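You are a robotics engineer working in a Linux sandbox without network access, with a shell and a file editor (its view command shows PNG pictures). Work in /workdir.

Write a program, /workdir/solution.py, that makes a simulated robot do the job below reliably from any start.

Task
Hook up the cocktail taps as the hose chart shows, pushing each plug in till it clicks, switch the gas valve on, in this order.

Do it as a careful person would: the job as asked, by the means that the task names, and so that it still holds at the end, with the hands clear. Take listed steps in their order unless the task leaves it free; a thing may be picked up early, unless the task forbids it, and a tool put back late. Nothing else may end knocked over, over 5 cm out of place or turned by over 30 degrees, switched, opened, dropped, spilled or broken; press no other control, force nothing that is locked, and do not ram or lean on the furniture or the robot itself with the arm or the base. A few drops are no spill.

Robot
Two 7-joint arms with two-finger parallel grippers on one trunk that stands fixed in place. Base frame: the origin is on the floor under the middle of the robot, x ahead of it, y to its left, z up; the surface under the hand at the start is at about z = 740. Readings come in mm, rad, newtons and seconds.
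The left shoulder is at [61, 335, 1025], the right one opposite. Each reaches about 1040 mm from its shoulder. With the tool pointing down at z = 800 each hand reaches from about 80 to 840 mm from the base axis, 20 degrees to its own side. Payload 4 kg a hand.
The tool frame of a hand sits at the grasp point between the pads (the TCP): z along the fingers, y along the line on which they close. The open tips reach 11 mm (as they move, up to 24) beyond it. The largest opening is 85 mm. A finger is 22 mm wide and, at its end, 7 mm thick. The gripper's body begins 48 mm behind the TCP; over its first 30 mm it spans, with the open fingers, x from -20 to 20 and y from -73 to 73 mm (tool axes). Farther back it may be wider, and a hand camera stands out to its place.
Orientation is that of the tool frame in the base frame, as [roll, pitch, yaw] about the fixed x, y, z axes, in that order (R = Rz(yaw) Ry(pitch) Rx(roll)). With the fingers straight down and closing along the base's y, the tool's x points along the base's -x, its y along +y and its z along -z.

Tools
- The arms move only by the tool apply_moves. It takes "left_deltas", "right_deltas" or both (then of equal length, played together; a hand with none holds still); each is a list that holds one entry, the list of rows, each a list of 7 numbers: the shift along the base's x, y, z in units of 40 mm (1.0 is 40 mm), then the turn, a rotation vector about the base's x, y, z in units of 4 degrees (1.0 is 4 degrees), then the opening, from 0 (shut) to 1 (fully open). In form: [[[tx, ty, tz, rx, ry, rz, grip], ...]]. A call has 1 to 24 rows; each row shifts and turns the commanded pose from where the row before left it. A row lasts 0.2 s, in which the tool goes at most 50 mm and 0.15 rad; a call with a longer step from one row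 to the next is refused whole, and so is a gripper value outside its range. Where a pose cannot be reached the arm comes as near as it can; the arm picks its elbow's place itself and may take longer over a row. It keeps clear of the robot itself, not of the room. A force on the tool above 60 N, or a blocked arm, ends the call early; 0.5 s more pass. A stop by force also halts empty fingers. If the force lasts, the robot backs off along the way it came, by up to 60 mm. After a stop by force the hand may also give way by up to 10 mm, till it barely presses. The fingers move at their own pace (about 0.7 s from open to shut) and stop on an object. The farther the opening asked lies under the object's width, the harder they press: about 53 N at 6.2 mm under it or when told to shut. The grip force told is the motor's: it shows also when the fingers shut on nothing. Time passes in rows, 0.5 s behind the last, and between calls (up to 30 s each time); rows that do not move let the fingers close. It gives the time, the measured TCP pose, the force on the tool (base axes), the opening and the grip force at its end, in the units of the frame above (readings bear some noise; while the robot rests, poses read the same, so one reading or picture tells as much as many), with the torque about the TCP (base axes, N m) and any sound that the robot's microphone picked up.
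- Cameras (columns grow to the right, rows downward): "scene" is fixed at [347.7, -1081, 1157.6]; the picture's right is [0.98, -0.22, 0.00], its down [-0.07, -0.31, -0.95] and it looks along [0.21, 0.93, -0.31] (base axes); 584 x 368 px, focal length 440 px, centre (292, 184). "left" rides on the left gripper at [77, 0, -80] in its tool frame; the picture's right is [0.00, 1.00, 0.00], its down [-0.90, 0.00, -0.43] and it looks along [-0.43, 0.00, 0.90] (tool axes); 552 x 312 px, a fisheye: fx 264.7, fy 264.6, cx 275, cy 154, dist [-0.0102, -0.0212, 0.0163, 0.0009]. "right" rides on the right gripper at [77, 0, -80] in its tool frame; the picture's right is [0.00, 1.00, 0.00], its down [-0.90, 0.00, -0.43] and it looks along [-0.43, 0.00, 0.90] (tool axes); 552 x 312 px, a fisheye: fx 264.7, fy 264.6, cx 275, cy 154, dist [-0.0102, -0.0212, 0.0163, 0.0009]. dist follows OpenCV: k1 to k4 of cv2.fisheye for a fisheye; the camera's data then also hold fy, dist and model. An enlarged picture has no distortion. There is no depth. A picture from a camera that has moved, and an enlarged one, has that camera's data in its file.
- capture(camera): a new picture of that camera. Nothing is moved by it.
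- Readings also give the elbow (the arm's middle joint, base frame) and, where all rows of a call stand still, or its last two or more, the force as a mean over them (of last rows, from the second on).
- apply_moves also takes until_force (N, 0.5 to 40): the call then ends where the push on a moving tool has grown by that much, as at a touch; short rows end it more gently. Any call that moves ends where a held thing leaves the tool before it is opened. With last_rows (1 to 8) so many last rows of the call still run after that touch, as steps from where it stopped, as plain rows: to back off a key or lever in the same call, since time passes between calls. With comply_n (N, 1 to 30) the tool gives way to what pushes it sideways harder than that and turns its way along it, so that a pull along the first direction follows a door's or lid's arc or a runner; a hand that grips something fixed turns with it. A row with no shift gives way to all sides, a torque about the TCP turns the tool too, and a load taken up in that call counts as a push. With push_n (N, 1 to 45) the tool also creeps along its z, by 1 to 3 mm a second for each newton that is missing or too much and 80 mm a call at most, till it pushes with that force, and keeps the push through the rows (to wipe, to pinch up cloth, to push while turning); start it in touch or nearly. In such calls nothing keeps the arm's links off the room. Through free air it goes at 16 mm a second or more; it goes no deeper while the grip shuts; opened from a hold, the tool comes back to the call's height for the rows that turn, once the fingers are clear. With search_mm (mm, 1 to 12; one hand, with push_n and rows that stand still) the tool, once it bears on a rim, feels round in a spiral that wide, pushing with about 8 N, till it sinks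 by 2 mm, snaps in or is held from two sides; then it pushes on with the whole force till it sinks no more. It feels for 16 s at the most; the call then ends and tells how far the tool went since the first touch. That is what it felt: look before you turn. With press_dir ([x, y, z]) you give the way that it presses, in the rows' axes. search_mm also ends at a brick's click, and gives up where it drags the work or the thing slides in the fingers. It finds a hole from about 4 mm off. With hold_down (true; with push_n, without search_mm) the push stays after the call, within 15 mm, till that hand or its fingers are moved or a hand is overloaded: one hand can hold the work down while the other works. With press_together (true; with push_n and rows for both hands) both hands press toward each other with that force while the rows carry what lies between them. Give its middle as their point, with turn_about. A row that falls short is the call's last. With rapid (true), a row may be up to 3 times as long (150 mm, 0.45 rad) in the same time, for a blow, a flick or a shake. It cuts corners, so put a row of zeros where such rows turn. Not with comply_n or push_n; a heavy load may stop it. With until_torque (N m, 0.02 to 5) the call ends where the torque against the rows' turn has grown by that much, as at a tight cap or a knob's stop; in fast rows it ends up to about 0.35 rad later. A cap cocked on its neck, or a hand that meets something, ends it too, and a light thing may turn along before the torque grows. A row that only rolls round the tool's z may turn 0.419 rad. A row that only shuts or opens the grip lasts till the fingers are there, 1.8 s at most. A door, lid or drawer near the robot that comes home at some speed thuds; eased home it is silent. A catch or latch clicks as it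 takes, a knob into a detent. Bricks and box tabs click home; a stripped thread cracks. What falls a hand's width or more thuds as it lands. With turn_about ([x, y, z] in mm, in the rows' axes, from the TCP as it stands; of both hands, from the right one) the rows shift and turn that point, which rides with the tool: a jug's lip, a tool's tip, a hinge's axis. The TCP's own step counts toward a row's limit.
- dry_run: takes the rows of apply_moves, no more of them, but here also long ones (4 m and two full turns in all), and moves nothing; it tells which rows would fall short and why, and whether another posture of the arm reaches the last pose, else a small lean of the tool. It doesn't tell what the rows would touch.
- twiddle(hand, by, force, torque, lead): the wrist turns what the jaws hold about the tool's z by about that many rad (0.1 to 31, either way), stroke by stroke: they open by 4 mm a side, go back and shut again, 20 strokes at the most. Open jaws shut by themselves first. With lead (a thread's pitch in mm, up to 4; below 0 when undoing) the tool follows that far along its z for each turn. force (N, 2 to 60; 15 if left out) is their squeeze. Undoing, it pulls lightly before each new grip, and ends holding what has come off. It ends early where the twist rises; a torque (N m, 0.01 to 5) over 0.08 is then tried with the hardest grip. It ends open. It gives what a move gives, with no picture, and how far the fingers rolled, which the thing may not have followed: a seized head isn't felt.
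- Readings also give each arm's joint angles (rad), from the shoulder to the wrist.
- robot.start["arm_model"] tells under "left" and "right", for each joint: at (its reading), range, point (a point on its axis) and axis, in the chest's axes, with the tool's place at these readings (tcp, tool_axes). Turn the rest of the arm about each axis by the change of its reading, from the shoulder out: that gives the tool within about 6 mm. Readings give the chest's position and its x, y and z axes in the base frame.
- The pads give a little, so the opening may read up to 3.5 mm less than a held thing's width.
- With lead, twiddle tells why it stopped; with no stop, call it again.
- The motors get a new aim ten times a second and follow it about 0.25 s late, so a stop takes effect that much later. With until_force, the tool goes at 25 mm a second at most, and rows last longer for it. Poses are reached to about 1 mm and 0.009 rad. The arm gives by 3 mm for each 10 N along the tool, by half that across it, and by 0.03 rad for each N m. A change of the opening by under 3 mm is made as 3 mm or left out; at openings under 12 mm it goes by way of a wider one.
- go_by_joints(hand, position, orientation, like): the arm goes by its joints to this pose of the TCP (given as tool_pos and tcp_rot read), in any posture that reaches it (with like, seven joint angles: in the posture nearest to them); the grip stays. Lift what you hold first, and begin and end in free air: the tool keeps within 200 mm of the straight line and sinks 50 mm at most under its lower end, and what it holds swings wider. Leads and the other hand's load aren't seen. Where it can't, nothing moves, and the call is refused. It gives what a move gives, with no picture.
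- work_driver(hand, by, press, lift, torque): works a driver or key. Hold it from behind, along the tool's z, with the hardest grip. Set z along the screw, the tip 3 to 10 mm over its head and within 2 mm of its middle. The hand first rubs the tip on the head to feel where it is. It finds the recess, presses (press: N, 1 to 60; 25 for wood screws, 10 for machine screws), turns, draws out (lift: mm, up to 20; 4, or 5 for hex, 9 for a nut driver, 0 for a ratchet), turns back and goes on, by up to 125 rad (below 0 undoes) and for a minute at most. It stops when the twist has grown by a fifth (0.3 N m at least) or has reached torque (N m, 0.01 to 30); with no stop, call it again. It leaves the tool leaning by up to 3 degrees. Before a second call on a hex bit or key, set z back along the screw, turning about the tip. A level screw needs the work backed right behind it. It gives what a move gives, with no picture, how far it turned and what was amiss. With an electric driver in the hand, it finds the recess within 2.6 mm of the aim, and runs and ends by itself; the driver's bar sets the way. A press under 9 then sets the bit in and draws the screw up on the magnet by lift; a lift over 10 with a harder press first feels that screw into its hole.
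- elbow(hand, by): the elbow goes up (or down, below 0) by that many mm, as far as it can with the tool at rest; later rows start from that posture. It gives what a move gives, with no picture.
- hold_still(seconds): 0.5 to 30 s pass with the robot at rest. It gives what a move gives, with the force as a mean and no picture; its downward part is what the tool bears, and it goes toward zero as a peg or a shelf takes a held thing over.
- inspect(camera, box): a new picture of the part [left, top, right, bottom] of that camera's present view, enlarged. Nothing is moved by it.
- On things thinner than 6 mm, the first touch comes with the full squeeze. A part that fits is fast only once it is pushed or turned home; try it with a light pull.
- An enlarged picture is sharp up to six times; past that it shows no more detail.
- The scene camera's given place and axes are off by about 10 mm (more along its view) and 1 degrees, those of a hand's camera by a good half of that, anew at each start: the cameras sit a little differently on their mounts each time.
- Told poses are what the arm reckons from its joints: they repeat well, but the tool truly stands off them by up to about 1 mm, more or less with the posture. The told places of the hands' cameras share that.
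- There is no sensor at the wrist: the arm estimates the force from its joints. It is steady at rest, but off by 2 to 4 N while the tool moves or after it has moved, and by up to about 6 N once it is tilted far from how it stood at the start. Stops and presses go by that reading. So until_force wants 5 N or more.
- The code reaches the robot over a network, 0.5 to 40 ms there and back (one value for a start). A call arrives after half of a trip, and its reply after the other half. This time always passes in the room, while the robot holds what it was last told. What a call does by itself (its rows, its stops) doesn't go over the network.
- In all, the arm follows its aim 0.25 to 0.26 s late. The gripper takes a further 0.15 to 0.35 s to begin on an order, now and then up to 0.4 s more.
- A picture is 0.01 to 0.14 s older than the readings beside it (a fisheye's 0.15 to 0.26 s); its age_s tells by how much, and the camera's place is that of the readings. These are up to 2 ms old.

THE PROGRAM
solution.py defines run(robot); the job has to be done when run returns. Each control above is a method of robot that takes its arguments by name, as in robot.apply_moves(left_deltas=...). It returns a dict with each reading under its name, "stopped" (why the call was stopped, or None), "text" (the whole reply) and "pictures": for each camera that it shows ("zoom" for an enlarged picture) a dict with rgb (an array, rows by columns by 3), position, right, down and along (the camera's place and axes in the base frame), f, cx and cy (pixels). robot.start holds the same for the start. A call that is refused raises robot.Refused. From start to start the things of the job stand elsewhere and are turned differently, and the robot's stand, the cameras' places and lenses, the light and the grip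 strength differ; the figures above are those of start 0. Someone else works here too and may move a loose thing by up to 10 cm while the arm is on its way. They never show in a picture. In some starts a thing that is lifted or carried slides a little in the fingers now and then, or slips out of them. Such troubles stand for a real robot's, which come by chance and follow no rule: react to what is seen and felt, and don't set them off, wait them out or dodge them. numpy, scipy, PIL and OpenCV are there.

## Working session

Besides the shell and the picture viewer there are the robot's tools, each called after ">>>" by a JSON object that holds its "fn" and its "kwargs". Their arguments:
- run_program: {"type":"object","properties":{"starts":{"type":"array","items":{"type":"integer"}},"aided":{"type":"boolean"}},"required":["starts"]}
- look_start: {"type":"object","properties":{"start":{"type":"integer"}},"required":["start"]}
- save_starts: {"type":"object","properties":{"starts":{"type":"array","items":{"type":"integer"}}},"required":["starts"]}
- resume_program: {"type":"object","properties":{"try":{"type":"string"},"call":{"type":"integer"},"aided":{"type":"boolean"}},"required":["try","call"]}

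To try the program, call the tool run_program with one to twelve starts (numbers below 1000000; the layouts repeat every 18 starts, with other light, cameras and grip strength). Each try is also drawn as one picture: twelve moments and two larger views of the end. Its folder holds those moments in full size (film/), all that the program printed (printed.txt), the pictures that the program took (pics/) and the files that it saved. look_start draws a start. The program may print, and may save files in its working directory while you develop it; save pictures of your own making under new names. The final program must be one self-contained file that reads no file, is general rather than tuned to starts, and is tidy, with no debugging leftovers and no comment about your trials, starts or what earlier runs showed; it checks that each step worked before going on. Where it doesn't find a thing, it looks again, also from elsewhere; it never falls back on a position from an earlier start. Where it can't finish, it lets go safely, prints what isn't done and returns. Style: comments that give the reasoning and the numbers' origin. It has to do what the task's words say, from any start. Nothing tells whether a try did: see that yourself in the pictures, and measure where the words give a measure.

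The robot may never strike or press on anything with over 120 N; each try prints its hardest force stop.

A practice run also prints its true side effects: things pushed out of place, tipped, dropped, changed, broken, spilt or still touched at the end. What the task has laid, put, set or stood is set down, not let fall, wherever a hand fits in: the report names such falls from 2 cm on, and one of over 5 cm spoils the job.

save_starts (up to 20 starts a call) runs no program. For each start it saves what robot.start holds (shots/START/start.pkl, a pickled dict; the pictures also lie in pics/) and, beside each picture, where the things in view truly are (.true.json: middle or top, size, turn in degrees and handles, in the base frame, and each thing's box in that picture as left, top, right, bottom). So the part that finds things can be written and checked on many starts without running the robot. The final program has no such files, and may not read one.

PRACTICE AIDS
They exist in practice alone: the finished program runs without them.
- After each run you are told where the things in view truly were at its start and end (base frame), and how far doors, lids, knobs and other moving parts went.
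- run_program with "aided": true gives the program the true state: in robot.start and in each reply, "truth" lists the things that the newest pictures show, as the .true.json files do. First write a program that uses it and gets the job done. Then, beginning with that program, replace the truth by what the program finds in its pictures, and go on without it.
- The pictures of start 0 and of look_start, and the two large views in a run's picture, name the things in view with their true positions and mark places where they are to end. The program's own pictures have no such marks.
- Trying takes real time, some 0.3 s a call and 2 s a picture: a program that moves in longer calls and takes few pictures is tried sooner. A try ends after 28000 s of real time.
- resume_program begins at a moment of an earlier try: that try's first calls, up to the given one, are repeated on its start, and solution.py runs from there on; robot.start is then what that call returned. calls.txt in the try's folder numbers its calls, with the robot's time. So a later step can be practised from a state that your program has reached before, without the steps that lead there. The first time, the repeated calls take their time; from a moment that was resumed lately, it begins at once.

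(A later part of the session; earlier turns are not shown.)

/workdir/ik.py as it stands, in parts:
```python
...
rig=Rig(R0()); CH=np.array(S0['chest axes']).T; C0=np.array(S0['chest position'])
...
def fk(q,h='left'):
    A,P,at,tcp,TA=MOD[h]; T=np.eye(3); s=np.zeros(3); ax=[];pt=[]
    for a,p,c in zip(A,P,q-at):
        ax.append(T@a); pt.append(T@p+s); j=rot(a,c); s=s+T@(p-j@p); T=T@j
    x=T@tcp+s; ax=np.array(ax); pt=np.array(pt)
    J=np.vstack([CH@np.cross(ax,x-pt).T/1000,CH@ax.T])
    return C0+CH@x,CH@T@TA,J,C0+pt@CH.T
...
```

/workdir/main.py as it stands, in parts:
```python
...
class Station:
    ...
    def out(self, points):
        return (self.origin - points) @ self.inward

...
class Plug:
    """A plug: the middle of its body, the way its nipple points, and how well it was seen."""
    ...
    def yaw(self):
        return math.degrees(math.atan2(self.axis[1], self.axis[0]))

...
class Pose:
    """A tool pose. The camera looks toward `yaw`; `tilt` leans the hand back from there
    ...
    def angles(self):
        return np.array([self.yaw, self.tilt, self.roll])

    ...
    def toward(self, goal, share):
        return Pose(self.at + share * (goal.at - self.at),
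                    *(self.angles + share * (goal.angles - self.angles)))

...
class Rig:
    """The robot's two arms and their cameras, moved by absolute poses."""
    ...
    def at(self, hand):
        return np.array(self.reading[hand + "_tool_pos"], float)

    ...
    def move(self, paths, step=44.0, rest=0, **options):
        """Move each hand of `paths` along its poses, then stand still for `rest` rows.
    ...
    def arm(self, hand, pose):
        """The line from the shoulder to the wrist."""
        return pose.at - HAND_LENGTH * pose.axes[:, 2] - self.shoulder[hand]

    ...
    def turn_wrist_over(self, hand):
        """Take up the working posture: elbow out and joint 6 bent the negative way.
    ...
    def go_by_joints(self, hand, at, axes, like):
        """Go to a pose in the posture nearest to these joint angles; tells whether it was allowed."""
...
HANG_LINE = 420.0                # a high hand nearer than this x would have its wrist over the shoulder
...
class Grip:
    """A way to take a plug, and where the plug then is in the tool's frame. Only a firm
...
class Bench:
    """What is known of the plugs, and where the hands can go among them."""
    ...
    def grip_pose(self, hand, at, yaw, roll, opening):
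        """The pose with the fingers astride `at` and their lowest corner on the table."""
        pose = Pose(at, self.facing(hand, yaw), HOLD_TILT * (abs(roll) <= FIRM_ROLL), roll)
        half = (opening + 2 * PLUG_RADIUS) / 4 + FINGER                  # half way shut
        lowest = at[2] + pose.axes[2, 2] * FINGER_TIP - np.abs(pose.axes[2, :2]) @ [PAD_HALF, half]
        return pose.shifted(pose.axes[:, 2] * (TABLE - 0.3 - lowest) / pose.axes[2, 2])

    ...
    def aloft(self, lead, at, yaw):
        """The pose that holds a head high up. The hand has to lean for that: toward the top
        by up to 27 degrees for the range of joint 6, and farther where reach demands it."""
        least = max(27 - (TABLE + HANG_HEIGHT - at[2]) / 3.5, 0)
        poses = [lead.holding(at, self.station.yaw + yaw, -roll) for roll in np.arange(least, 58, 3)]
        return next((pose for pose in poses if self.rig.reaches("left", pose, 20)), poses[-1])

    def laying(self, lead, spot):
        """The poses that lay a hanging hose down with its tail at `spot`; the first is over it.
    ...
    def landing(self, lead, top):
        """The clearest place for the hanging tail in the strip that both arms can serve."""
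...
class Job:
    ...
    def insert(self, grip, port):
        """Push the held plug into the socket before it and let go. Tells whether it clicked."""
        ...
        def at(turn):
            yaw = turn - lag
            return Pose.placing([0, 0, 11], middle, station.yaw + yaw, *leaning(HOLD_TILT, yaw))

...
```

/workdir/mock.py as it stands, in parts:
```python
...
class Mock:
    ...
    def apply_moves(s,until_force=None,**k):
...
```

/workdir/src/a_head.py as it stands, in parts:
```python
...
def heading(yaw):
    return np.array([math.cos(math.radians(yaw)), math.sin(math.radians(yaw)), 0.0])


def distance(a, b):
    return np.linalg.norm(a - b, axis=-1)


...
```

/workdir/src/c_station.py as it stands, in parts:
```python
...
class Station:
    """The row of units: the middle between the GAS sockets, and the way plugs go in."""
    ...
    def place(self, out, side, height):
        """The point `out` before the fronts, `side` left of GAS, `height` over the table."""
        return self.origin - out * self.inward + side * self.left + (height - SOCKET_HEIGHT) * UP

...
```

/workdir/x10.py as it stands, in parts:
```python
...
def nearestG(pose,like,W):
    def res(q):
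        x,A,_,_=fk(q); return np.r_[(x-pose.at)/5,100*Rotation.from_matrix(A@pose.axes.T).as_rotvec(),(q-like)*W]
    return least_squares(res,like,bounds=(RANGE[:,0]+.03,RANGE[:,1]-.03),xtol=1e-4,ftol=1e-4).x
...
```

```bash
cd /workdir && cat dev.py solution.py solution_dev.py lg.py ik.py x16.py
```

```text
import re, pickle, time, sys, numpy as np, cv2, traceback
import main
from main import *
def true_plugs(T):
    out=[]; hoses=[t for t in T if 'hose' in t['name']]
    for t in T:
        if 'plug' not in t['name']: continue
        c=np.array(t['centre']); best=(1e9,None,None)
        for k,h in enumerate(hoses):
            if h['name'][0]!=t['name'][0]: continue
            for e in h['corners'][:2]:
                d=abs(np.linalg.norm(c-e)-25.5)
                if d<best[0]: best=(d,np.array(e),tuple(h['centre']))
        if best[0]>3: yaw=None
        else:
            d=c-best[1]; yaw=np.degrees(np.arctan2(d[1],d[0]))
            e=(t['yaw']+90-yaw+90)%180-90
            if abs(e)<4: yaw+=e
        out.append(dict(colour=t['name'].split()[0],c=c,yaw=yaw,hose=best[2]))
    return out
S={'n':0,'calls':0,'job':None,'depth':0}
LOG=None
def log(*a):
    j=S['job']; t=j.rig.reading['time_s'] if j else 0
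    print(f"{t:5.0f} c{S['calls']}"+' '*S['depth'],*a,file=LOG,flush=True)
def fmt(x):
    st=S['job'].station if S['job'] else None
    if isinstance(x,Plug):
        if x.at is None: return f"<{x.colour[0]} ?>"
        o,s=st.out(x.at),st.side(x.at); return f"<{x.colour[0]} {o:.0f},{s:.0f} y{x.yaw:.0f} s{x.score:.2f}>"
    if isinstance(x,Grip): return f"[{x.hand} a{x.along} o{x.opening} {'firm' if x.firm else 'tow'} r{x.pose.roll:.0f} c{x.cost:.0f}]"
    if isinstance(x,TopView): return 'top'
    if isinstance(x,np.ndarray):
        if x.shape==(3,) and st is not None and x[2]>500: return '(%.1f,%.1f,%.1f)'%(st.out(x),st.side(x),x[2]-740)
        return str(x.round(1))
    if isinstance(x,(list,tuple)): return '('+' '.join(fmt(y) for y in x)+')'
    if callable(x): return ''
    if isinstance(x,float): return f'{x:.1f}'
    return str(x)
def hook(robot,save=True):
    """Log what the program does and save every view it takes."""
    global LOG; LOG=open('log.txt','w')
    for name in ('capture','inspect','apply_moves','go_by_joints','hold_still','elbow','dry_run'):
        def wrapf(f,name):
            def g(**k):
                S['calls']+=1
                try: r=f(**k)
                except robot.Refused as e: log('REFUSED',name,str(e)[:150]); raise
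                if 'truth' in r: S['truth']=r['truth']
                extra=[l for l in r['text'].split('\n') if l and not l.startswith(('left_','right_','chest','time_s','stops so far')) and not l.startswith(('left joints allow','right joints allow')) and name not in('capture','inspect')]
                extra=[re.sub(r'; the commanded pose.*|\(the readings are.*?\)','',l).replace('the force on the tool changed by as much as was asked','TOUCH').replace('stopped in row ','r')[:170] for l in extra]
                if extra: log('!',*extra,*[f"{h} F{r[h+'_ft_force']} g{r[h+'_finger_gap']}" for h in HANDS if h+'_deltas' in k])
                if any('reach' in l or 'block' in l or 'short' in l for l in extra): log('  joints',*[np.round(r[h+'_joint angles'],1) for h in HANDS],*[fmt(np.array(r[h+'_tool_pos'])) for h in HANDS])
                return r
            return g
        setattr(robot,name,wrapf(getattr(robot,name),name))
    for name in ('capture','zoom'):
        def wrapv(f):
            def g(self,hand,*a,**k):
                v=f(self,hand,*a,**k); S['n']+=1
                fr=sys._getframe(1); tag=fr.f_code.co_name
                if tag=='look_down':
                    while tag in('look_down','<listcomp>'): fr=fr.f_back; tag=fr.f_code.co_name
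                p=dict(v.picture); p.update(tcp=v.tcp,R=v.tool_axes,mount=self.mount[hand],truth=S.get('truth'),hand=hand,gap=self.gap(hand),time=self.reading['time_s'],station=(S['job'].station.origin,S['job'].station.yaw) if S['job'].station else None)
                ok,buf=cv2.imencode('.jpg',p.pop('rgb'),[1,97]); p['jpg']=buf
                if save: pickle.dump(p,open(f"v{S['n']:03d}_{tag.replace('_','')}_{hand}.pkl",'wb'))
                return v
            return g
        setattr(Rig,name,wrapv(getattr(Rig,name)))
    def trace(cls,name,before=True,after=None):
        f=getattr(cls,name,None)
        if f is None: return
        def g(self,*a,**k):
            if isinstance(self,Job): S['job']=self
            if before: log(name,*map(fmt,a)); S['depth']+=1
            try: r=f(self,*a,**k)
            finally:
                if before: S['depth']-=1
            if after: log(name,'->',after(self,a,r))
            return r
        setattr(cls,name,g)
    res=lambda s,a,r: fmt(r)
    trace(Job,'find_units',False,lambda s,a,r:s.station); trace(Job,'read_links',False,lambda s,a,r:s.links)
    trace(Job,'calibrate',False,lambda s,a,r:f"{s.station.origin.round(1)} {s.station.yaw:.2f} {[s.rig.mount[h][0].round(1) for h in HANDS]}")
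    trace(Job,'survey',False,lambda s,a,r:f"v{S['n']} "+' '.join(map(fmt,s.bench.loose)))
    trace(Job,'choose',False,res); trace(Job,'poise'); trace(Job,'rake'); trace(Job,'hook_up'); trace(Job,'finish')
    trace(Job,'clear_way',False,res)
    trace(Job,'look_closely',False,lambda s,a,r:f"v{S['n']} {fmt(r)} {fmt(a[1])}")
    trace(Job,'descend',False,lambda s,a,r:f"{r:.1f} {fmt(s.rig.at(a[0]))}")
    trace(Job,'close_on',False,lambda s,a,r:f"{fmt(a[0])} {r} gap {s.rig.gap(a[0].hand)}")
    trace(Job,'put_down',False,lambda s,a,r:fmt(a[0].plug))
    def J(s,h): return ''.join(str(np.round(s.rig.reading[h+'_joint angles'],1).tolist()).split())
    trace(Job,'hang',False,lambda s,a,r:f"{r} {fmt(s.held_plug(a[0]).at)} g{s.rig.gap('left')} {J(s,'left')}")
    trace(Job,'lay_down',False,lambda s,a,r:f"v{S['n']} {fmt(r)} {fmt(s.held_plug(a[0]).at)} {J(s,'left')}")
    trace(Job,'watch_tail',False,lambda s,a,r:f"v{S['n']} {fmt(r[0])}")
    trace(Job,'one_hose',False,res)
    trace(Job,'bring',False,lambda s,a,r:f"{a[0].hand} {fmt(a[1:])} {r} "+' '.join(f"{h[0]}F{s.rig.force(h)}" for h in HANDS))
    trace(Job,'insert',False,lambda s,a,r:f"{a[1]} {r}")
    trace(Job,'sight_held',False,lambda s,a,r:f"v{S['n']} mid {a[0].middle.round(1)} tilt {np.degrees(np.arctan2(a[0].axis[2],-a[0].axis[0])):.1f} gap {s.rig.gap(a[0].hand)} sock {(r-a[1]).round(1)}")
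    trace(Job,'push_home',False,lambda s,a,r:f"{r} {fmt(s.held_plug(s.held[a[0]]).at)}")
    for n in ('look_at_port','look_at_valve','turn_valve','check'): trace(Job,n,False,lambda s,a,r:f"v{S['n']} {fmt(a)} {fmt(r)}")
    JJ=lambda s,h:''.join(str(np.round(s.reading[h+'_joint angles'],1).tolist()).split())
    trace(Rig,'swing_aloft',False,lambda s,a,r:f"{fmt(s.at('left'))} y{a[0].yaw:.0f} r{a[0].roll:.0f} {JJ(s,'left')}")
    trace(Rig,'brace',False,lambda s,a,r:f"{JJ(s,a[0])} {s.reading[a[0]+'_elbow']}")
    pl=Rig.play
    def play(self,rows,**k):
        r=pl(self,rows,**k)
        if sys._getframe(1).f_code.co_name=='press': S.setdefault('F',[]).append(round(-self.force(next(iter(rows)))[0]))
        return r
    Rig.play=play
    trace(Rig,'press',False,lambda s,a,r:f"{a[0][0]} {S.pop('F',None)}")
    mv=Rig.move
    def move(self,paths,*a,**k):
        r=mv(self,paths,*a,**k); fr=sys._getframe(1).f_code.co_name
        if not r and not self.reading['stopped']: log('SHORT',fr,*[f"{h} {fmt(self.at(h))} want {fmt(p[-1].at)} {np.round(self.reading[h+'_joint angles'],1).tolist()}" for h,p in paths.items()])
        return r
    Rig.move=move
    sh=Rig.shift
    def shift(self,hand,by,**k):
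        r=sh(self,hand,by,**k); j=S['job']
        if sys._getframe(1).f_code.co_name=='one_hose' and 'until_force' in k: log('span %.1f'%distance(*[j.held_plug(g).at for g in j.held.values()]),self.force('right'))
        return r
    Rig.shift=shift
    g=Job.calibrate
    def calib(self):
        g(self)
        pickle.dump(dict(station=self.station,mount=self.rig.mount,links=self.links,lens=self.rig.lens,shoulder=self.rig.shoulder,start={k:v for k,v in robot.start.items() if k in('arm_model','pictures')}),open('state.pkl','wb'))
    Job.calibrate=calib
def run(robot,patch=None):
    hook(robot); t=time.time()
    if patch: patch()
    try: main.run(robot)
    except Exception: traceback.print_exc(file=LOG); traceback.print_exc(limit=-2)
    j=S['job']; print('seated',sorted(j.bench.seated) if j.bench else None,'real',round(time.time()-t)); LOG.close()
import sys; sys.path.insert(0,'/workdir')
import dev, main
def patch():
    hu=main.Job.hook_up
    def once(self,link):
        hu(self,link); raise main.Failure('test over')
    main.Job.hook_up=once
    ins=main.Job.insert
    def insert(self,grip,port):
        if grip.hand=='right': dev.log('before',self.rig.reading['right_joint angles'],self.rig.reading['right_elbow']); self.rig.brace(grip.hand,self.station.inward)
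        return ins(self,grip,port)
    main.Job.insert=insert
def run(robot): dev.run(robot,patch)
import sys; sys.path.insert(0,'/workdir')
import dev
def run(robot): dev.run(robot)
import sys,re
f=sys.argv[1]; a=float(sys.argv[2]) if len(sys.argv)>2 else 0; b=float(sys.argv[3]) if len(sys.argv)>3 else 1e9
full=len(sys.argv)>4
prev=None; out=[]
for l in open(f if f.endswith('txt') else f'runs/{f}/log.txt'):
    l=l.rstrip(); m=re.match(r'\s*(\d+) c(\d+)',l)
    if m and not a<=int(m[1])<=b: continue
    if not full:
        if re.search(r'clear_way -> False|one_hose -> True|insert -> \d True|descend -> [01]\.|choose -> <|heard: snap|push_home -> True|find_units|read_links|look_at_port',l): continue
        if re.search(r'look_closely -> v\d+ top',l): continue
        if re.search(r'bring -> .* True',l): continue
        if re.search(r'sight_held',l):
            m2=re.search(r'mid \[ *(\S+) +(\S+) +(\S+) *\] tilt (\S+)',l)
            if abs(float(m2[4])-8)<3 and abs(float(m2[2]))<1: continue
        if re.search(r'! r\d+ \(\w+ hand\): TOUCH',l): continue
        if re.search(r' span 5[5-8]',l): continue
        if re.search(r'   joints |SHORT (pull|shift)|look_at_valve|turn_valve|torque grew|held thing left',l) and 'turn_valve' not in l and not re.search(r'held thing left.*g\d\.',l): continue
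        l=re.sub(r'out of reach, approached as far as the arm can: row \d+ \(row \d+: (.*?)( \(1 is|;).*',r'OOR \1',l)
        l=re.sub(r'press -> (\w) \[(.*)\]',lambda m:'P'+m[1]+str(max(eval('['+m[2]+']'))),l); l=re.sub(r'swing_aloft -> \S+','sw',l)
        l=re.sub(r'hang -> True .*','H',l); l=re.sub(r'(lay_down -> v\d+ )\((\d+)\.\d,(-?\d+)\.\d,8\.\d\).*',r'\1\2,\3',l); l=re.sub(r'(turn_valve|calibrate).*',r'\1',l)
        l=re.sub(r' (left|right) F\[.*','',l)
    l=re.sub(r' s0\.[78]\d>','>',l).replace(' -> ',' ').replace('look_closely','lc').replace('a-2.0 o28.0 ','').replace('right','R').replace('left','L').replace(' s0.00','').replace('close_on','cl').replace('watch_tail','wt').replace(' y90>','>').replace(' y-90>','>').replace('True gap','T')
    l=re.sub(r' +',' ',l).strip()
    if not full: l=re.sub(r'^(\d+) c\d+',r'\1',l); l=re.sub(r'(draw) \([^)]*\)',r'\1',l)
    key=re.sub(r'^\d+ (c\d+ )?(\w+ v\d+)?','',l)
    if key!=prev: out.append(l[:230])
    prev=key
print('\n'.join(out) if full else re.sub(r' \| (\d+ (hook_up|survey))',r'\n\1',' | '.join(out)))
from tl import *
S0=L('shots/0/start.pkl')
class R0:
    start=S0
rig=Rig(R0()); CH=np.array(S0['chest axes']).T; C0=np.array(S0['chest position'])
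def rot(a,t):
    K=np.array([[0,-a[2],a[1]],[a[2],0,-a[0]],[-a[1],a[0],0]]); return np.eye(3)+np.sin(t)*K+(1-np.cos(t))*K@K
MOD={h:(np.array([unit(a) for a in m['axis']]),np.array(m['point']),np.array(m['at']),np.array(m['tcp']),np.array(m['tool_axes']).T) for h,m in ((h,S0['arm_model'][h]) for h in HANDS)}
RANGE=np.array(S0['arm_model']['left']['range']); MID=RANGE.mean(1); HALF=np.ptp(RANGE,axis=1)/2
def fk(q,h='left'):
    A,P,at,tcp,TA=MOD[h]; T=np.eye(3); s=np.zeros(3); ax=[];pt=[]
    for a,p,c in zip(A,P,q-at):
        ax.append(T@a); pt.append(T@p+s); j=rot(a,c); s=s+T@(p-j@p); T=T@j
    x=T@tcp+s; ax=np.array(ax); pt=np.array(pt)
    J=np.vstack([CH@np.cross(ax,x-pt).T/1000,CH@ax.T])
    return C0+CH@x,CH@T@TA,J,C0+pt@CH.T
def solve(q,pose,grad=None,k=0,h='left',n=4,W=np.ones(7)):
    R=pose.axes
    for i in range(n):
        x,A,J,_=fk(q,h); e=np.r_[(pose.at-x)/1000,Rotation.from_matrix(R@A.T).as_rotvec()]
        w=W.copy()
        for _ in range(3):
            Jw=J*w; P=(Jw.T@np.linalg.inv(J@Jw.T+1e-5*np.eye(6))); d=P@e
            if grad and i==0: d=d-k*(np.eye(7)-P@J)@(w*grad(q))
            bad=((q+d<RANGE[:,0])|(q+d>RANGE[:,1]))&(w>0)
            if not bad.any(): break
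            w[bad]=0
        q=np.clip(q+d,RANGE[:,0],RANGE[:,1])
    return q
def track(q,a,b,step,h='left',**k):
    n=max(math.ceil(max(distance(a.at,b.at)/step,distance(a.angles,b.angles)/7.5)),1)
    for i in range(1,n+1): q=solve(q,rig.within_reach(h,a.toward(b,i/n)),h=h,**k)
    return q
def pose_of(q,h='left'):
    x,A,_,_=fk(q,h); y,r,p=Rotation.from_matrix(A@DOWN).as_euler('ZXY',degrees=True); return Pose(x,y,-p,r)
from x10 import *
class NoTop:
    def __init__(s,r): s.c=np.array([r.uniform(250,620),r.uniform(20,220),748])
    def taken(s,p): return distance(p,s.c)>60
def case(seed):
    r=np.random.default_rng(seed); x0=r.choice([520,520,570,570,620,670,720]); vy=r.choice([190,240,290,340]); hose=r.integers(5); k=r.choice([.1,.2,.3])
    st=Station(np.array([x0,vy,795.]),0.); b=Bench(rig,st); t=T(WORK.copy(),k)
    while 1:
        head=(r.uniform(60,280),r.uniform(-200,120)); pl=Plug('',st.place(*head,8),heading(90+r.uniform(-25,25))); g=Grip('left',pl,b.grip_pose('left',pl.at,pl.yaw,r.choice([0,0,-10,10]),28))
        if rig.reaches('left',g.pose,3): break
    top=NoTop(r); top.c[0]=x0-r.uniform(90,270); spot=b.landing(g,top)
    t.go(Pose(st.place(223,-80,370),0)); t.go(Pose(pl.at+32*pl.axis+157*UP,pl.yaw),44,'hover'); t.go(g.pose,20,'grip')
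    port=[5,7,3,1,0][hose]; side=[0,0,0,120,290][hose]; out=min(np.clip(head[0],140,220),x0-HANG_LINE)
    t.go(t.p.shifted(92*UP),20,'lift'); t.go(g.holding(st.place(out,max(side,head[1]),100),90),20,'drawn')
    for z in (450,585): t.go(b.aloft(g,st.place(out,side,z),90),20,'hang')
    over,*down=b.laying(g,spot); arm=rig.arm('left',over)
    q=nearestG(over,np.array([-math.atan2(arm[1], arm[0]) - 1.05, 0.3, -1.45, 1.1, -2.6, -1.7, -0.73 - math.radians(over.yaw)]),1)
    P=np.array([fk(t.q+s*(q-t.q))[0] for s in np.linspace(0,1,7)]); D=P-np.linspace(P[0],P[-1],7); dev=D[np.linalg.norm(D,axis=1).argmax()]
    t.worst=max(t.worst,distance(P[-1],over.at)); t.q=q; t.p=over; t.log.append(('over',q.round(1).tolist(),round(t.worst)))
    for p in down: t.go(p,22,'laid')
    goal=PORT_SIDES[[9,8,6,4,2][hose]]; s=st.side(spot)
    for o,sd in ((st.out(t.p.at),s+505),(200,(s+goal)/2+460),(200,goal+400)): t.go(g.holding(st.place(o,sd,190),90),22,'along')
    if 'left' in b.pushers(port):
        rr=b.push_roll(g,port) or 0; t.go(g.holding(st.place(131,(PORT_SIDES[port]+goal+400)/2,170),45,rr/2),22,'port'); t.go(g.holding(st.place(16,PORT_SIDES[port],55),0,rr),22,'port')
    return dict(x0=x0,vy=vy,hose=hose,head=np.round(head),spot=spot.round(),worst=t.worst,log=t.log,dev=dev)
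if __name__=='__main__':
    with mp.Pool(2) as p: R=p.map(case,range(400))
    bad=[r for r in R if r['worst']>8.5]; print('bad',len(bad),np.percentile([r['dev'] for r in R],[0,5,95,100],axis=0).round().T.tolist())
    for r in bad[:10]:
        f=next(l for l in r['log'] if l[2]>8); print('  ',r['x0'],r['vy'],r['hose'],r['head'],r['spot'][:2],f[0],S(f[1]),f[2],round(r['worst']))
```

```bash
cd /workdir && python3 lg.py 021_start14 40 200 f | cut -c1-260 | head -40; grep -n "go_by_joints" runs/021_start14/calls.txt | cut -c1-400; cat x10.py | head -50; nproc
```

```text
44 c23 calibrate [569.7 191. 795. ] 0.00 [array([ 81. , 0.5, -85.2]), array([ 81.3, -1. , -71.6])]
44 c23 hook_up (5 9 white)
49 c28 survey v14 <r 272,-193 y126> <r 195,-19 y103> <r 140,-708 y-88> <r 66,-551 y-76> <w 258,-2 y89> <w 154,64 y100> <w 216,-104 y91> <w 207,-651 y-89> <w 50,-473 y-78> <w 272,-549 y-92>
49 c28 choose <w 258,-2 y89>
49 c28 clear_way False
58 c30 lc v15 top <w 258,-2 y88>
64 c33 descend 1.2 (258.7,-6.9,25.0)
65 c34 cl [L firm r0 c1] T 16.0
95 c38 hang True (149.6,-0.2,585.6) g16.0 [0.3,0.1,-0.5,0.9,-2.7,-1.9,-2.2]
98 c42 REFUSED go_by_joints it found no way there; nothing moved
104 c43 swing_aloft (163.4,-53.0,600.7) y26 r-27 [1.9,-0.2,1.2,1.0,-3.1,-1.7,-1.1]
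112 c45 lay_down v16 (255.0,-31.0,8.0) (149.9,491.1,100.3) [1.8,-0.8,2.1,1.7,-2.2,-1.0,-1.4]
116 c47 wt v17 <w 265,-29 y-103>
120 c49 lc v18 top <w 265,-30 y-103>
126 c52 descend 1.1 (264.4,-28.7,25.0)
127 c53 cl [R a2 o23 firm r0 c10] T 16.0
128 c55 ! r12 (L hand): TOUCH L F[-1.5, -3.4, -1.3] g16.0
131 c55 span 558.1 [-0.1 3.1 0.4]
132 c56 one_hose True
137 c58 ! L hand out of reach, approached as far as the arm can: row 12 (row 12: joint 1, 7 at its end (1 is at the shoulder); short by 9.0 mm and 0.0 rad) L F[0.0, 0.5, -0.3] g16.0 R F[-1.1, 1.1, 0.4] g16.0
137 c58 joints [ 3.1 -0.8 1.8 1.8 -2.3 -1.4 -3.1] [-0.3 0.3 -0.4 1.9 -2.9 -0.9 -0.6] (200.3,-115.1,207.7) (109.9,-547.7,207.9)
141 c59 SHORT bring R (110.0,-547.2,129.7) want (63.3,-710.0,72.3) [-0.2, 0.4, -0.3, 2.0, -2.8, -0.6, -0.7] L (200.8,-114.5,208.1) want (200.0,-314.4,207.6) [3.1, -0.8, 1.8, 1.8, -2.3, -1.4, -3.1]
141 c59 bring R (9 190.0) False lF[-0.3 0.1 -0.1] rF[-0.4 0. -0.7]
150 c63 put_down <w 130,-549 y-70>
152 c65 ! L hand out of reach, approached as far as the arm can: row 2 (row 2: joint 1, 7 at its end (1 is at the shoulder); short by 19.0 mm and 0.0 rad) L F[-1.3, 1.1, -0.3] g16.0
152 c65 joints [ 3.1 -0.8 1.8 1.8 -2.3 -1.4 -3.1] [-1.8 0.1 -1.6 1.7 -3. -1.5 0.2] (199.9,-112.3,191.0) (223.2,-620.4,369.4)
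154 c65 SHORT pull L (199.9,-112.3,191.0) want (200.8,-114.5,117.7) [3.1, -0.8, 1.8, 1.8, -2.3, -1.4, -3.1]
155 c67 ! L hand out of reach, approached as far as the arm can: row 3 (row 3: joint 1, 7 at its end (1 is at the shoulder); short by 10.0 mm and 0.0 rad) L F[-0.3, 0.8, 0.1] g16.0
155 c67 joints [ 3.1 -0.8 1.8 1.8 -2.3 -1.4 -3.1] [-1.8 0.1 -1.6 1.7 -3. -1.5 0.2] (200.1,-111.5,183.7) (223.1,-620.4,369.4)
157 c67 SHORT pull L (200.1,-111.5,183.7) want (200.8,-114.5,117.7) [3.1, -0.8, 1.8, 1.8, -2.3, -1.4, -3.1]
158 c69 ! L hand out of reach, approached as far as the arm can: row 3 (row 3: joint 1, 7 at its end (1 is at the shoulder); short by 10.0 mm and 0.0 rad) L F[0.2, 0.9, -0.5] g16.0
158 c69 joints [ 3.1 -0.8 1.8 1.8 -2.3 -1.3 -3.1] [-1.8 0.1 -1.6 1.7 -3. -1.5 0.2] (200.0,-111.0,179.9) (223.1,-620.4,369.4)
161 c69 SHORT pull L (200.0,-111.0,179.9) want (200.8,-114.5,117.7) [3.1, -0.8, 1.8, 1.8, -2.3, -1.3, -3.1]
162 c70 hang False (199.9,-105.7,202.6) g16.0 [3.0,-0.7,1.8,1.7,-2.4,-1.4,-3.0]
162 c71 ! L hand out of reach, approached as far as the arm can: row 4 (row 4: joint 1, 7 at its end (1 is at the shoulder); short by 10.0 mm and 0.0 rad) L F[-1.0, 1.0, -0.8] g16.0
162 c71 joints [ 3.1 -0.8 1.8 1.9 -2.3 -1.3 -3.1] [-1.8 0.1 -1.6 1.7 -3. -1.5 0.2] (199.7,-107.2,160.9) (223.1,-620.4,369.4)
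164 c71 SHORT pull L (199.7,-107.2,160.9) want (199.9,-109.8,117.7) [3.1, -0.8, 1.8, 1.9, -2.3, -1.3, -3.1]
165 c73 ! L hand out of reach, approached as far as the arm can: row 3 (row 3: joint 1, 7 at its end (1 is at the shoulder); short by 9.0 mm and 0.0 rad) L F[-0.5, 0.1, 0.4] g16.0
165 c73 joints [ 3.1 -0.8 1.9 1.9 -2.3 -1.3 -3.1] [-1.8 0.1 -1.6 1.7 -3. -1.5 0.2] (199.1,-107.6,160.0) (223.1,-620.4,369.4)
167 c73 SHORT pull L (199.1,-107.6,160.0) want (199.9,-109.8,117.7) [3.1, -0.8, 1.9, 1.9, -2.3, -1.3, -3.1]
1:1 3.6 s go_by_joints
2:2 8.7 s go_by_joints
3:3 13.8 s go_by_joints
4:4 17.1 s go_by_joints
5:5 22.1 s go_by_joints
6:6 27.2 s go_by_joints
11:11 33.9 s go_by_joints
81:81 198.9 s go_by_joints
100:100 255.1 s go_by_joints
from x3 import *
def nearestG(pose,like,W):
    def res(q):
        x,A,_,_=fk(q); return np.r_[(x-pose.at)/5,100*Rotation.from_matrix(A@pose.axes.T).as_rotvec(),(q-like)*W]
    return least_squares(res,like,bounds=(RANGE[:,0]+.03,RANGE[:,1]-.03),xtol=1e-4,ftol=1e-4).x
def hanging(g,at,yaw,lean):
    ps=[g.holding(np.array([at[0],at[1],1325.]),yaw,r) for r in range(-lean,-56,-5)]
    return next((p for p in ps if rig.reaches('left',p,25)),ps[-1])
def over_of(g,spot,X,lean):
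    yaw=math.degrees(math.acos(np.clip((X-spot[0])/110,0,.9))); return hanging(g,spot+[0,-60,0]+110*heading(yaw),yaw,lean)
def drawing(g,s,X):
    dx=max(X-s[0],0); return g.holding(s+[dx,math.sqrt(548**2-dx**2),92],90-math.degrees(math.asin(dx/548)))
def seq(x0,vy,hose,head,spot,k,X,lean,mode):
    st=Station(np.array([x0,vy,795.]),0.); b=Bench(rig,st); t=T(WORK.copy(),k); t.dev=0
    t.go(Pose(st.place(223,-80,370),0)); pl=Plug('',st.place(*head,8),heading(90))
    t.go(Pose(st.place(head[0],head[1]+32,165),90)); g=Grip('left',pl,b.grip_pose('left',pl.at,90,0,28)); t.go(g.pose,20,'grip')
    port=[5,7,3,1,0][hose]; side=[0,0,0,120,290][hose]
    out=min(np.clip(head[0],140,220),x0-X)
    t.go(g.holding(st.place(out,max(side,head[1]),100),90),20,'drawn'); t.go(hanging(g,st.place(out,side,0),90,lean),20,'hang')
    over=over_of(g,spot,X,lean)
    if mode is None: t.go(over,15,'over')
    else:
        arm=rig.arm('left',over); az=math.atan2(arm[1],arm[0]); like=np.array([-az-mode[0],mode[1],-mode[2],1.1,-2.6,-1.7,-2.3+(90-over.yaw)/57])
        q=nearestG(over,like,1); P=np.array([fk(t.q+s*(q-t.q))[0] for s in np.linspace(0,1,7)]); t.dev=np.linalg.norm(P-np.linspace(P[0],P[-1],7),axis=1).max()
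        t.worst=max(t.worst,distance(P[-1],over.at)); t.q=q; t.p=over; t.log.append(('over',q.round(1).tolist(),round(t.worst)))
    dr=drawing(g,spot,X)
    t.go(over.shifted(np.array([0,25,-65])),22); t.go(dr,22,'laid')
    goal=PORT_SIDES[[9,8,6,4,2][hose]]; s=st.side(spot)
    for o,sd in ((st.out(t.p.at),s+505),(200,(s+goal)/2+460),(200,goal+400)): t.go(g.holding(st.place(o,sd,190),90),22,'along')
    if 'left' in b.pushers(port):
        r=b.push_roll(g,port) or 0; t.go(g.holding(st.place(131,(PORT_SIDES[port]+goal+400)/2,170),45,r/2),22,'port'); t.go(g.holding(st.place(16,PORT_SIDES[port],55),0,r),22,'port')
    return t
def case(a):
    seed,o=a; r=np.random.default_rng(seed)
    x0=r.choice([520,520,570,570,620,670,720]); vy=r.choice([190,240,290,340]); hose=r.integers(5)
    st=Station(np.array([x0,vy,795.]),0.); b=Bench(rig,st)
    for _ in range(100):
        head=(r.uniform(60,300),r.uniform(-150,120)); spot=np.array([x0-r.uniform(100,270),r.uniform(40,200),748])
        g=Grip('left',Plug('',st.place(*head,8),heading(90)),b.grip_pose('left',st.place(*head,8),90,0,28))
        if spot[0]>290 and rig.reaches('left',g.pose,3) and all(b.can_take(['right'],spot,-90+u) for u in(-12,12)) and rig.reaches('left',over_of(g,spot,*o[:2]),10) and rig.reaches('left',drawing(g,spot,o[0]),10): break
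    else: return None
    t=seq(x0,vy,hose,head,spot,r.choice([.1,.2,.3]),*o)
    return dict(x0=x0,vy=vy,hose=hose,spot=spot.round(),worst=t.worst,log=t.log,dev=t.dev)
def S(q): return str(q).replace(' ','').replace('0.','.')
if __name__=='__main__':
  for o in eval(sys.argv[1]):
    with mp.Pool(2) as p: R=[r for r in p.map(case,[(s,o) for s in range(int(sys.argv[3]))]) if r]
    bad=[r for r in R if r['worst']>8.5]; print(o,len(R),'bad',len(bad),np.bincount([r['hose'] for r in bad],minlength=5),np.percentile([r['dev'] for r in R],[50,90,100]).round())
    for r in bad[:int(sys.argv[2])]:
        f=next(l for l in r['log'] if l[2]>8); print('  ',r['x0'],r['vy'],r['hose'],r['spot'][:2],*[S(l[1]) for l in r['log'] if l[0] in('hang','over')],f[0],S(f[1]),f[2])
2
```

```bash
cd /workdir && sed -n 36,46p runs/021_start14/calls.txt; cat x3.py | head -30; cat > x17.py <<'E'
from x10 import *
st=Station(np.array([569.7,191,795.]),0.); b=Bench(rig,st)
pl=Plug('',st.place(258,-2,8),heading(88)); g=Grip('left',pl,b.grip_pose('left',pl.at,pl.yaw,0,28))
hang=b.aloft(g,st.place(149.7,0,585),90)
q0=nearestG(hang,np.array([0.3,0.1,-0.5,0.9,-2.7,-1.9,-2.2]),1)
for spot in [(255,-31),(255,-100),(200,-31),(150,-31),(120,-100)]:
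    over,*down=b.laying(g,st.place(*spot,8)); arm=rig.arm('left',over)
    like=np.array([-math.atan2(arm[1], arm[0]) - 1.05, 0.3, -1.45, 1.1, -2.6, -1.7, -0.73 - math.radians(over.yaw)])
    q=nearestG(over,like,1)
    P=np.array([fk(q0+s*(q-q0))[0] for s in np.linspace(0,1,11)]); D=P-np.linspace(P[0],P[-1],11)
    print(spot,over.angles.round(),like.round(1),q.round(2),np.linalg.norm(D,axis=1).max().round(),(P[:,2].min()-min(P[0,2],P[-1,2])).round(),distance(P[-1],over.at).round(1))
E
./py x17.py
```

```text
36 74.2 s apply_moves
37 88.7 s apply_moves
38 94.6 s apply_moves
39 96.7 s apply_moves
40 96.7 s inspect
41 98.5 s apply_moves
42 103.5 s apply_moves
43 108.8 s apply_moves
44 111.7 s apply_moves
45 115.5 s apply_moves
46 115.5 s inspect
from ik import *
import sys, multiprocessing as mp
G=dict(grad=lambda q:((q-MID)/HALF)**7/HALF,k=0.2,n=2)
WORK=np.array([-0.9,0.35,-1.0,1.6,-2.8,-1.35,-0.4])
class T:
    def __init__(s,q,k=.2): s.q=q; s.p=pose_of(q); s.worst=0; s.log=[]; s.k=k; s.j2=9; s.j6=0
    def go(s,b,step=44,tag=''):
        a=s.p; n=max(math.ceil(max(distance(a.at,b.at)/step,distance(a.angles,b.angles)/7.5)),1)
        for i in range(1,n+1):
            w=rig.within_reach('left',a.toward(b,i/n)); s.q=solve(s.q,w,**{**G,'k':s.k}); x,A,_,_=fk(s.q)
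            e=distance(x,w.at)+100*Rotation.from_matrix(A@w.axes.T).magnitude(); s.worst=max(s.worst,e); s.j2=min(s.j2,s.q[1]); s.j6=max(s.j6,abs(s.q[5]))
        s.p=w; s.log.append((tag,s.q.round(1).tolist(),round(s.worst)))
def seq(x0,vy,hose,head,spot,hanging,hangat,drawing,k=.2):
    st=Station(np.array([x0,vy,795.]),0.); b=Bench(rig,st); t=T(WORK.copy(),k)
    t.go(Pose(st.place(223,-80,370),0)); pl=Plug('',st.place(*head,8),heading(90))
    t.go(Pose(st.place(head[0],head[1]+32,165),90)); g=Grip('left',pl,b.grip_pose('left',pl.at,90,0,28)); t.go(g.pose,10,'grip')
    port=[5,7,3,1,0][hose]; side=[0,0,0,120,290][hose]
    out=hangat(st,head[0])
    t.go(g.holding(st.place(out,max(side,head[1]),100),90),20,'drawn'); t.go(hanging(b,g,st.place(out,side,0)),20,'hang')
    over=hanging(b,g,spot+[0,50,0]); t.go(over,15,'over'); d=drawing(b,g,spot)
    t.go(over.shifted(25*unit((d.at-over.at)*[1,1,0])-65*UP),22); t.go(d,22,'laid')
    goal=PORT_SIDES[[9,8,6,4,2][hose]]; s=st.side(spot)
    for o,sd in ((st.out(t.p.at),s+505),(200,(s+goal)/2+460),(200,goal+400)): t.go(g.holding(st.place(o,sd,190),90),22)
    t.log[-1]=('along',)+t.log[-1][1:]
    if 'left' in b.pushers(port): t.go(g.holding(st.place(62,PORT_SIDES[port],55),0,b.push_roll(g,port) or 0),22,'port')
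    return t
def old_h(b,g,o): return b.hanging(g,o)
def old_d(b,g,s): return b.drawing(g,s)
def old_a(st,out): return np.clip(out,140,220)
if __name__=='__main__':
(255, -31) [ 26.   8. -27.] [-0.7  0.3 -1.4  1.1 -2.6 -1.7 -1.2] [-0.84  0.29 -1.79  0.99 -2.82 -1.7  -1.25] 39.0 -32.0 0.1
(255, -100) [ 26.   8. -27.] [-0.5  0.3 -1.4  1.1 -2.6 -1.7 -1.2] [-0.39  0.28 -1.5   0.91 -2.76 -1.69 -1.38] 27.0 -20.0 0.0
(200, -31) [ 63.   8. -27.] [-0.5  0.3 -1.4  1.1 -2.6 -1.7 -1.8] [-0.86  0.26 -1.93  1.04 -2.52 -1.78 -1.9 ] 30.0 -24.0 0.2
(150, -31) [ 90.   8. -27.] [-0.3  0.3 -1.4  1.1 -2.6 -1.7 -2.3] [-0.34  0.17 -1.36  0.95 -2.46 -1.92 -2.29] 8.0 -6.0 0.1
(120, -100) [ 90.   8. -27.] [-0.2  0.3 -1.4  1.1 -2.6 -1.7 -2.3] [ 0.29  0.31 -0.96  0.74 -2.3  -2.01 -2.37] 4.0 0.0 0.5
```

```bash
cd /workdir && cat > solution.py <<'E'
import sys; sys.path.insert(0,'/workdir')
import pickle
from main import *
def run(robot):
    rig=Rig(robot); seed=int(abs(robot.start['left_tool_pos'][1])*10)
    rig.turn_wrist_over('right'); rig.move({'right':[Pose(np.array([350,-500,1110.]))]})
    rig.turn_wrist_over('left')
    r=np.random.default_rng(seed); out=[]
    J=lambda: np.array(rig.reading['left_joint angles'])
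    for n in range(22):
        x0=r.choice([520,520,570,570,620,670,720]); vy=r.choice([190,240,290,340]); side=r.choice([0,0,120,290])
        if n==0: x0,vy,side=569.7,191,0
        st=Station(np.array([x0,vy,795.]),0.); b=Bench(rig,st)
        pl=Plug('',st.place(200,0,8),heading(90)); g=Grip('left',pl,b.grip_pose('left',pl.at,90,0,28))
        class NoTop:
            c=np.array([x0-r.uniform(90,290),r.uniform(20,220),748])
            def taken(s,p): return distance(p,s.c)>60
        spot=b.landing(g,NoTop()) if n else st.place(255,-31,8)
        o=min(r.uniform(140,220),x0-HANG_LINE) if n else 149.7
        low=b.aloft(g,st.place(o,side,380),90); hang=b.aloft(g,st.place(o,side,585),90)
        a=rig.arm('left',low)
        rig.go_by_joints('left',low.at,low.axes,[-math.atan2(a[1],a[0])-.3,.4,-.5,1.5,-2.7,-1.3,-2.2]); rig.yaw['left']=90
        ok0=rig.move({'left':[hang]},step=30); q0=J()
        over=b.laying(g,spot)[0]; arm=rig.arm('left',over); t=rig.reading['time_s']
        like=[-math.atan2(arm[1], arm[0]) - 1.05, 0.3, -1.45, 1.1, -2.6, -1.7, -0.73 - math.radians(over.yaw)]
        res=[rig.go_by_joints('left',over.at,over.axes,like)]
        if not res[-1]: res.append(rig.go_by_joints('left',over.at,over.axes,like))
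        if not res[-1]:
            mid=hang.toward(over,.5); res.append(rig.go_by_joints('left',mid.at,mid.axes,(q0+like)/2)); qm=J()
            res.append(rig.go_by_joints('left',over.at,over.axes,like))
        out.append(dict(x0=x0,vy=vy,side=side,spot=spot,q0=q0,like=like,q=J(),res=res,hang=hang,over=over,ok0=ok0,dt=rig.reading['time_s']-t))
        pickle.dump(out,open('out.pkl','wb'))
    print([''.join('FT'[int(v)] for v in o['res']) for o in out])
E
```

```text
(no output)
```

>>> {"fn": "run_program", "kwargs": {"starts": [14,1,2,7]}}

```text
start 14: the program ran to its end; ended at 205 s after 73 calls; force stops 0; side effects: none; picture: runs/022_start14/film.png
truly, at the start (base frame, mm): red hose middle [439.0, -95.0, 744.0]; red plug middle [374.0, 175.0, 748.0], turned 13.0 degrees; red plug middle [503.0, -365.0, 748.0], turned 12.0 degrees; red hose middle [397.0, -249.0, 746.0]; red plug middle [296.0, 3.0, 754.0], turned 34.0 degrees; red plug middle [428.0, -522.0, 748.0], turned -178.0 degrees; white hose middle [467.0, -15.0, 744.0]; white plug middle [415.0, 258.0, 748.0], turned 11.0 degrees; white plug middle [519.0, -287.0, 748.0], turned -8.0 degrees; white hose middle [358.0, -188.0, 744.0]; white plug middle [353.0, 90.0, 748.0], turned 1.0 degrees; white plug middle [361.0, -465.0, 748.0], turned -169.0 degrees; white hose middle [304.0, -85.0, 744.0]; white plug middle [312.0, 192.0, 748.0], turned -2.0 degrees; white plug middle [296.0, -363.0, 748.0], turned -19.0 degrees; gas valve middle [606.0, 190.0, 876.0], turned to 0.0 degrees (shut 0.0, open 90.0)
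truly, at the end (base frame, mm): red hose middle [439.0, -95.0, 744.0]; red plug middle [374.0, 175.0, 748.0], turned 13.0 degrees; red plug middle [503.0, -365.0, 748.0], turned 12.0 degrees; red hose middle [397.0, -249.0, 746.0]; red plug middle [296.0, 3.0, 754.0], turned 34.0 degrees; red plug middle [428.0, -522.0, 748.0], turned -178.0 degrees; white hose middle [467.0, -15.0, 744.0]; white plug middle [415.0, 258.0, 748.0], turned 11.0 degrees; white plug middle [519.0, -287.0, 748.0], turned -8.0 degrees; white hose middle [358.0, -188.0, 744.0]; white plug middle [353.0, 90.0, 748.0], turned 1.0 degrees; white plug middle [361.0, -465.0, 748.0], turned -169.0 degrees; white hose middle [304.0, -85.0, 744.0]; white plug middle [312.0, 192.0, 748.0], turned -2.0 degrees; white plug middle [296.0, -363.0, 748.0], turned -19.0 degrees; gas valve middle [606.0, 190.0, 876.0], turned to 0.0 degrees (shut 0.0, open 90.0)
truly, parts that move: gas valve turns from 0 (shut) to 90 (open) degrees: 0 at the start, 0 to 0 on the way, 0 at the end
['T', 'T', 'T', 'T', 'T', 'T', 'T', 'T', 'T', 'T', 'T', 'T', 'T', 'T', 'T', 'T', 'T', 'T', 'T', 'T', 'T', 'T']

start 1: the program ran to its end; ended at 213 s after 73 calls; force stops 0; side effects: none; picture: runs/022_start1/film.png
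truly, at the start (base frame, mm): red hose middle [558.0, -121.0, 744.0]; red plug middle [540.0, 155.0, 748.0], turned 3.0 degrees; red plug middle [575.0, -398.0, 748.0], turned 3.0 degrees; red hose middle [435.0, -79.0, 744.0]; red plug middle [435.0, 198.0, 748.0], turned 4.0 degrees; red plug middle [444.0, -357.0, 748.0], turned 4.0 degrees; white hose middle [479.0, 37.0, 746.0]; white plug middle [508.0, 313.0, 748.0], turned 175.0 degrees; white plug middle [407.0, -227.0, 748.0], turned -43.0 degrees; white hose middle [465.0, -154.0, 744.0]; white plug middle [459.0, 123.0, 748.0], turned 0.0 degrees; white plug middle [464.0, -430.0, 748.0], turned -5.0 degrees; white hose middle [342.0, -12.0, 744.0]; white plug middle [357.0, 265.0, 748.0], turned -3.0 degrees; white plug middle [327.0, -290.0, 748.0], turned -24.0 degrees; gas valve middle [656.0, 240.0, 876.0], turned to 0.0 degrees (shut 0.0, open 90.0)
truly, at the end (base frame, mm): red hose middle [558.0, -121.0, 744.0]; red plug middle [540.0, 155.0, 748.0], turned 3.0 degrees; red plug middle [575.0, -398.0, 748.0], turned 3.0 degrees; red hose middle [435.0, -79.0, 744.0]; red plug middle [435.0, 198.0, 748.0], turned 4.0 degrees; red plug middle [444.0, -357.0, 748.0], turned 4.0 degrees; white hose middle [479.0, 37.0, 746.0]; white plug middle [508.0, 313.0, 748.0], turned 175.0 degrees; white plug middle [407.0, -227.0, 748.0], turned -43.0 degrees; white hose middle [465.0, -154.0, 744.0]; white plug middle [459.0, 123.0, 748.0], turned 0.0 degrees; white plug middle [464.0, -430.0, 748.0], turned -5.0 degrees; white hose middle [342.0, -12.0, 744.0]; white plug middle [357.0, 265.0, 748.0], turned -3.0 degrees; white plug middle [327.0, -290.0, 748.0], turned -24.0 degrees; gas valve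 middle [656.0, 240.0, 876.0], turned to 0.0 degrees (shut 0.0, open 90.0)
truly, parts that move: gas valve turns from 0 (shut) to 90 (open) degrees: 0 at the start, 0 to 0 on the way, 0 at the end
['T', 'T', 'T', 'T', 'T', 'T', 'T', 'T', 'T', 'T', 'T', 'T', 'T', 'T', 'T', 'T', 'T', 'T', 'T', 'T', 'T', 'T']

start 2: the program ran to its end; ended at 216 s after 73 calls; force stops 0; side effects: none; picture: runs/022_start2/film.png
truly, at the start (base frame, mm): red hose middle [677.0, -210.0, 744.0]; red plug middle [687.0, 67.0, 748.0], turned -3.0 degrees; red plug middle [667.0, -488.0, 748.0], turned -3.0 degrees; red hose middle [539.0, -112.0, 746.0]; red plug middle [527.0, 163.0, 748.0], turned -171.0 degrees; red plug middle [507.0, -385.0, 748.0], turned -22.0 degrees; white hose middle [617.0, -84.0, 744.0]; white plug middle [631.0, 193.0, 748.0], turned -3.0 degrees; white plug middle [603.0, -361.0, 748.0], turned -25.0 degrees; white hose middle [537.0, -297.0, 744.0]; white plug middle [475.0, -27.0, 748.0], turned -91.0 degrees; white plug middle [594.0, -568.0, 748.0], turned 8.0 degrees; white hose middle [485.0, -190.0, 744.0]; white plug middle [482.0, 87.0, 748.0], turned 6.0 degrees; white plug middle [469.0, -467.0, 748.0], turned 177.0 degrees; gas valve middle [756.0, 190.0, 876.0], turned to 0.0 degrees (shut 0.0, open 90.0)
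truly, at the end (base frame, mm): red hose middle [677.0, -210.0, 744.0]; red plug middle [687.0, 67.0, 748.0], turned -3.0 degrees; red plug middle [667.0, -488.0, 748.0], turned -3.0 degrees; red hose middle [539.0, -112.0, 746.0]; red plug middle [527.0, 163.0, 748.0], turned -171.0 degrees; red plug middle [507.0, -385.0, 748.0], turned -22.0 degrees; white hose middle [617.0, -84.0, 744.0]; white plug middle [631.0, 193.0, 748.0], turned -3.0 degrees; white plug middle [603.0, -361.0, 748.0], turned -25.0 degrees; white hose middle [537.0, -297.0, 744.0]; white plug middle [475.0, -27.0, 748.0], turned -91.0 degrees; white plug middle [594.0, -568.0, 748.0], turned 8.0 degrees; white hose middle [485.0, -190.0, 744.0]; white plug middle [482.0, 87.0, 748.0], turned 6.0 degrees; white plug middle [469.0, -467.0, 748.0], turned 177.0 degrees; gas valve middle [756.0, 190.0, 876.0], turned to 0.0 degrees (shut 0.0, open 90.0)
truly, parts that move: gas valve turns from 0 (shut) to 90 (open) degrees: 0 at the start, 0 to 0 on the way, 0 at the end
['T', 'T', 'T', 'T', 'T', 'T', 'T', 'T', 'T', 'T', 'T', 'T', 'T', 'T', 'T', 'T', 'T', 'T', 'T', 'T', 'T', 'T']

start 7: the program ran to its end; ended at 220 s after 73 calls; force stops 0; side effects: none; picture: runs/022_start7/film.png
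truly, at the start (base frame, mm): red hose middle [518.0, 130.0, 744.0]; red plug middle [512.0, 408.0, 748.0], turned 1.0 degrees; red plug middle [524.0, -147.0, 748.0], turned 0.0 degrees; red hose middle [443.0, -111.0, 744.0]; red plug middle [389.0, 161.0, 748.0], turned 11.0 degrees; red plug middle [496.0, -383.0, 748.0], turned 10.0 degrees; white hose middle [385.0, 2.0, 744.0]; white plug middle [343.0, 276.0, 748.0], turned 9.0 degrees; white plug middle [427.0, -272.0, 748.0], turned -11.0 degrees; white hose middle [368.0, -130.0, 744.0]; white plug middle [333.0, 145.0, 748.0], turned 7.0 degrees; white plug middle [402.0, -406.0, 748.0], turned -13.0 degrees; white hose middle [295.0, -2.0, 744.0]; white plug middle [289.0, 275.0, 748.0], turned 1.0 degrees; white plug middle [300.0, -280.0, 748.0], turned -19.0 degrees; gas valve middle [606.0, 290.0, 876.0], turned to 0.0 degrees (shut 0.0, open 90.0)
truly, at the end (base frame, mm): red hose middle [518.0, 130.0, 744.0]; red plug middle [512.0, 408.0, 748.0], turned 1.0 degrees; red plug middle [524.0, -147.0, 748.0], turned 0.0 degrees; red hose middle [443.0, -111.0, 744.0]; red plug middle [389.0, 161.0, 748.0], turned 11.0 degrees; red plug middle [496.0, -383.0, 748.0], turned 10.0 degrees; white hose middle [385.0, 2.0, 744.0]; white plug middle [343.0, 276.0, 748.0], turned 9.0 degrees; white plug middle [427.0, -272.0, 748.0], turned -11.0 degrees; white hose middle [368.0, -130.0, 744.0]; white plug middle [333.0, 145.0, 748.0], turned 7.0 degrees; white plug middle [402.0, -406.0, 748.0], turned -13.0 degrees; white hose middle [295.0, -2.0, 744.0]; white plug middle [289.0, 275.0, 748.0], turned 1.0 degrees; white plug middle [300.0, -280.0, 748.0], turned -19.0 degrees; gas valve middle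 [606.0, 290.0, 876.0], turned to 0.0 degrees (shut 0.0, open 90.0)
truly, parts that move: gas valve turns from 0 (shut) to 90 (open) degrees: 0 at the start, 0 to 0 on the way, 0 at the end
['T', 'T', 'T', 'T', 'T', 'T', 'T', 'T', 'T', 'T', 'T', 'T', 'T', 'T', 'T', 'T', 'T', 'T', 'T', 'T', 'T', 'T']
```

```bash
cd /workdir && cat > solution.py <<'E'
import sys; sys.path.insert(0,'/workdir')
from main import *
def run(robot):
    s=robot.start; print({k:s[k] for k in s if 'joint' in k or 'tool_pos' in k or 'elbow' in k})
    def go(tag,p,like):
        try:
            k=dict(like=like) if like is not None else {}
            r=robot.go_by_joints(hand='left',position=p.at.tolist(),orientation=Rotation.from_matrix(p.axes).as_euler('xyz').tolist(),**k); print(tag,'ok',r['left_joint angles'],r['time_s']); return True
        except robot.Refused as e: print(tag,'refused',e); return False
    over=Pose(np.array([406.3,138,1340.7]),26,8,-27); like=[-0.7,0.3,-1.45,1.1,-2.6,-1.7,-1.18]
    if go('same',over,like): return
    here=Pose(np.array(s['left_tool_pos']),90,8,-27); q0=np.array(s['left_joint angles'])
    for sh in (.75,.5,.25,.05):
        if go(f'share {sh}',here.toward(over,sh),(q0+sh*(like-q0)).tolist()):
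            if go('rest',over,like): return
            break
    r=robot.apply_moves(right_deltas=[[[0,-1,0,0,0,0,.3]]*4])
    go('right away',over,like)
E
```

```text
(no output)
```

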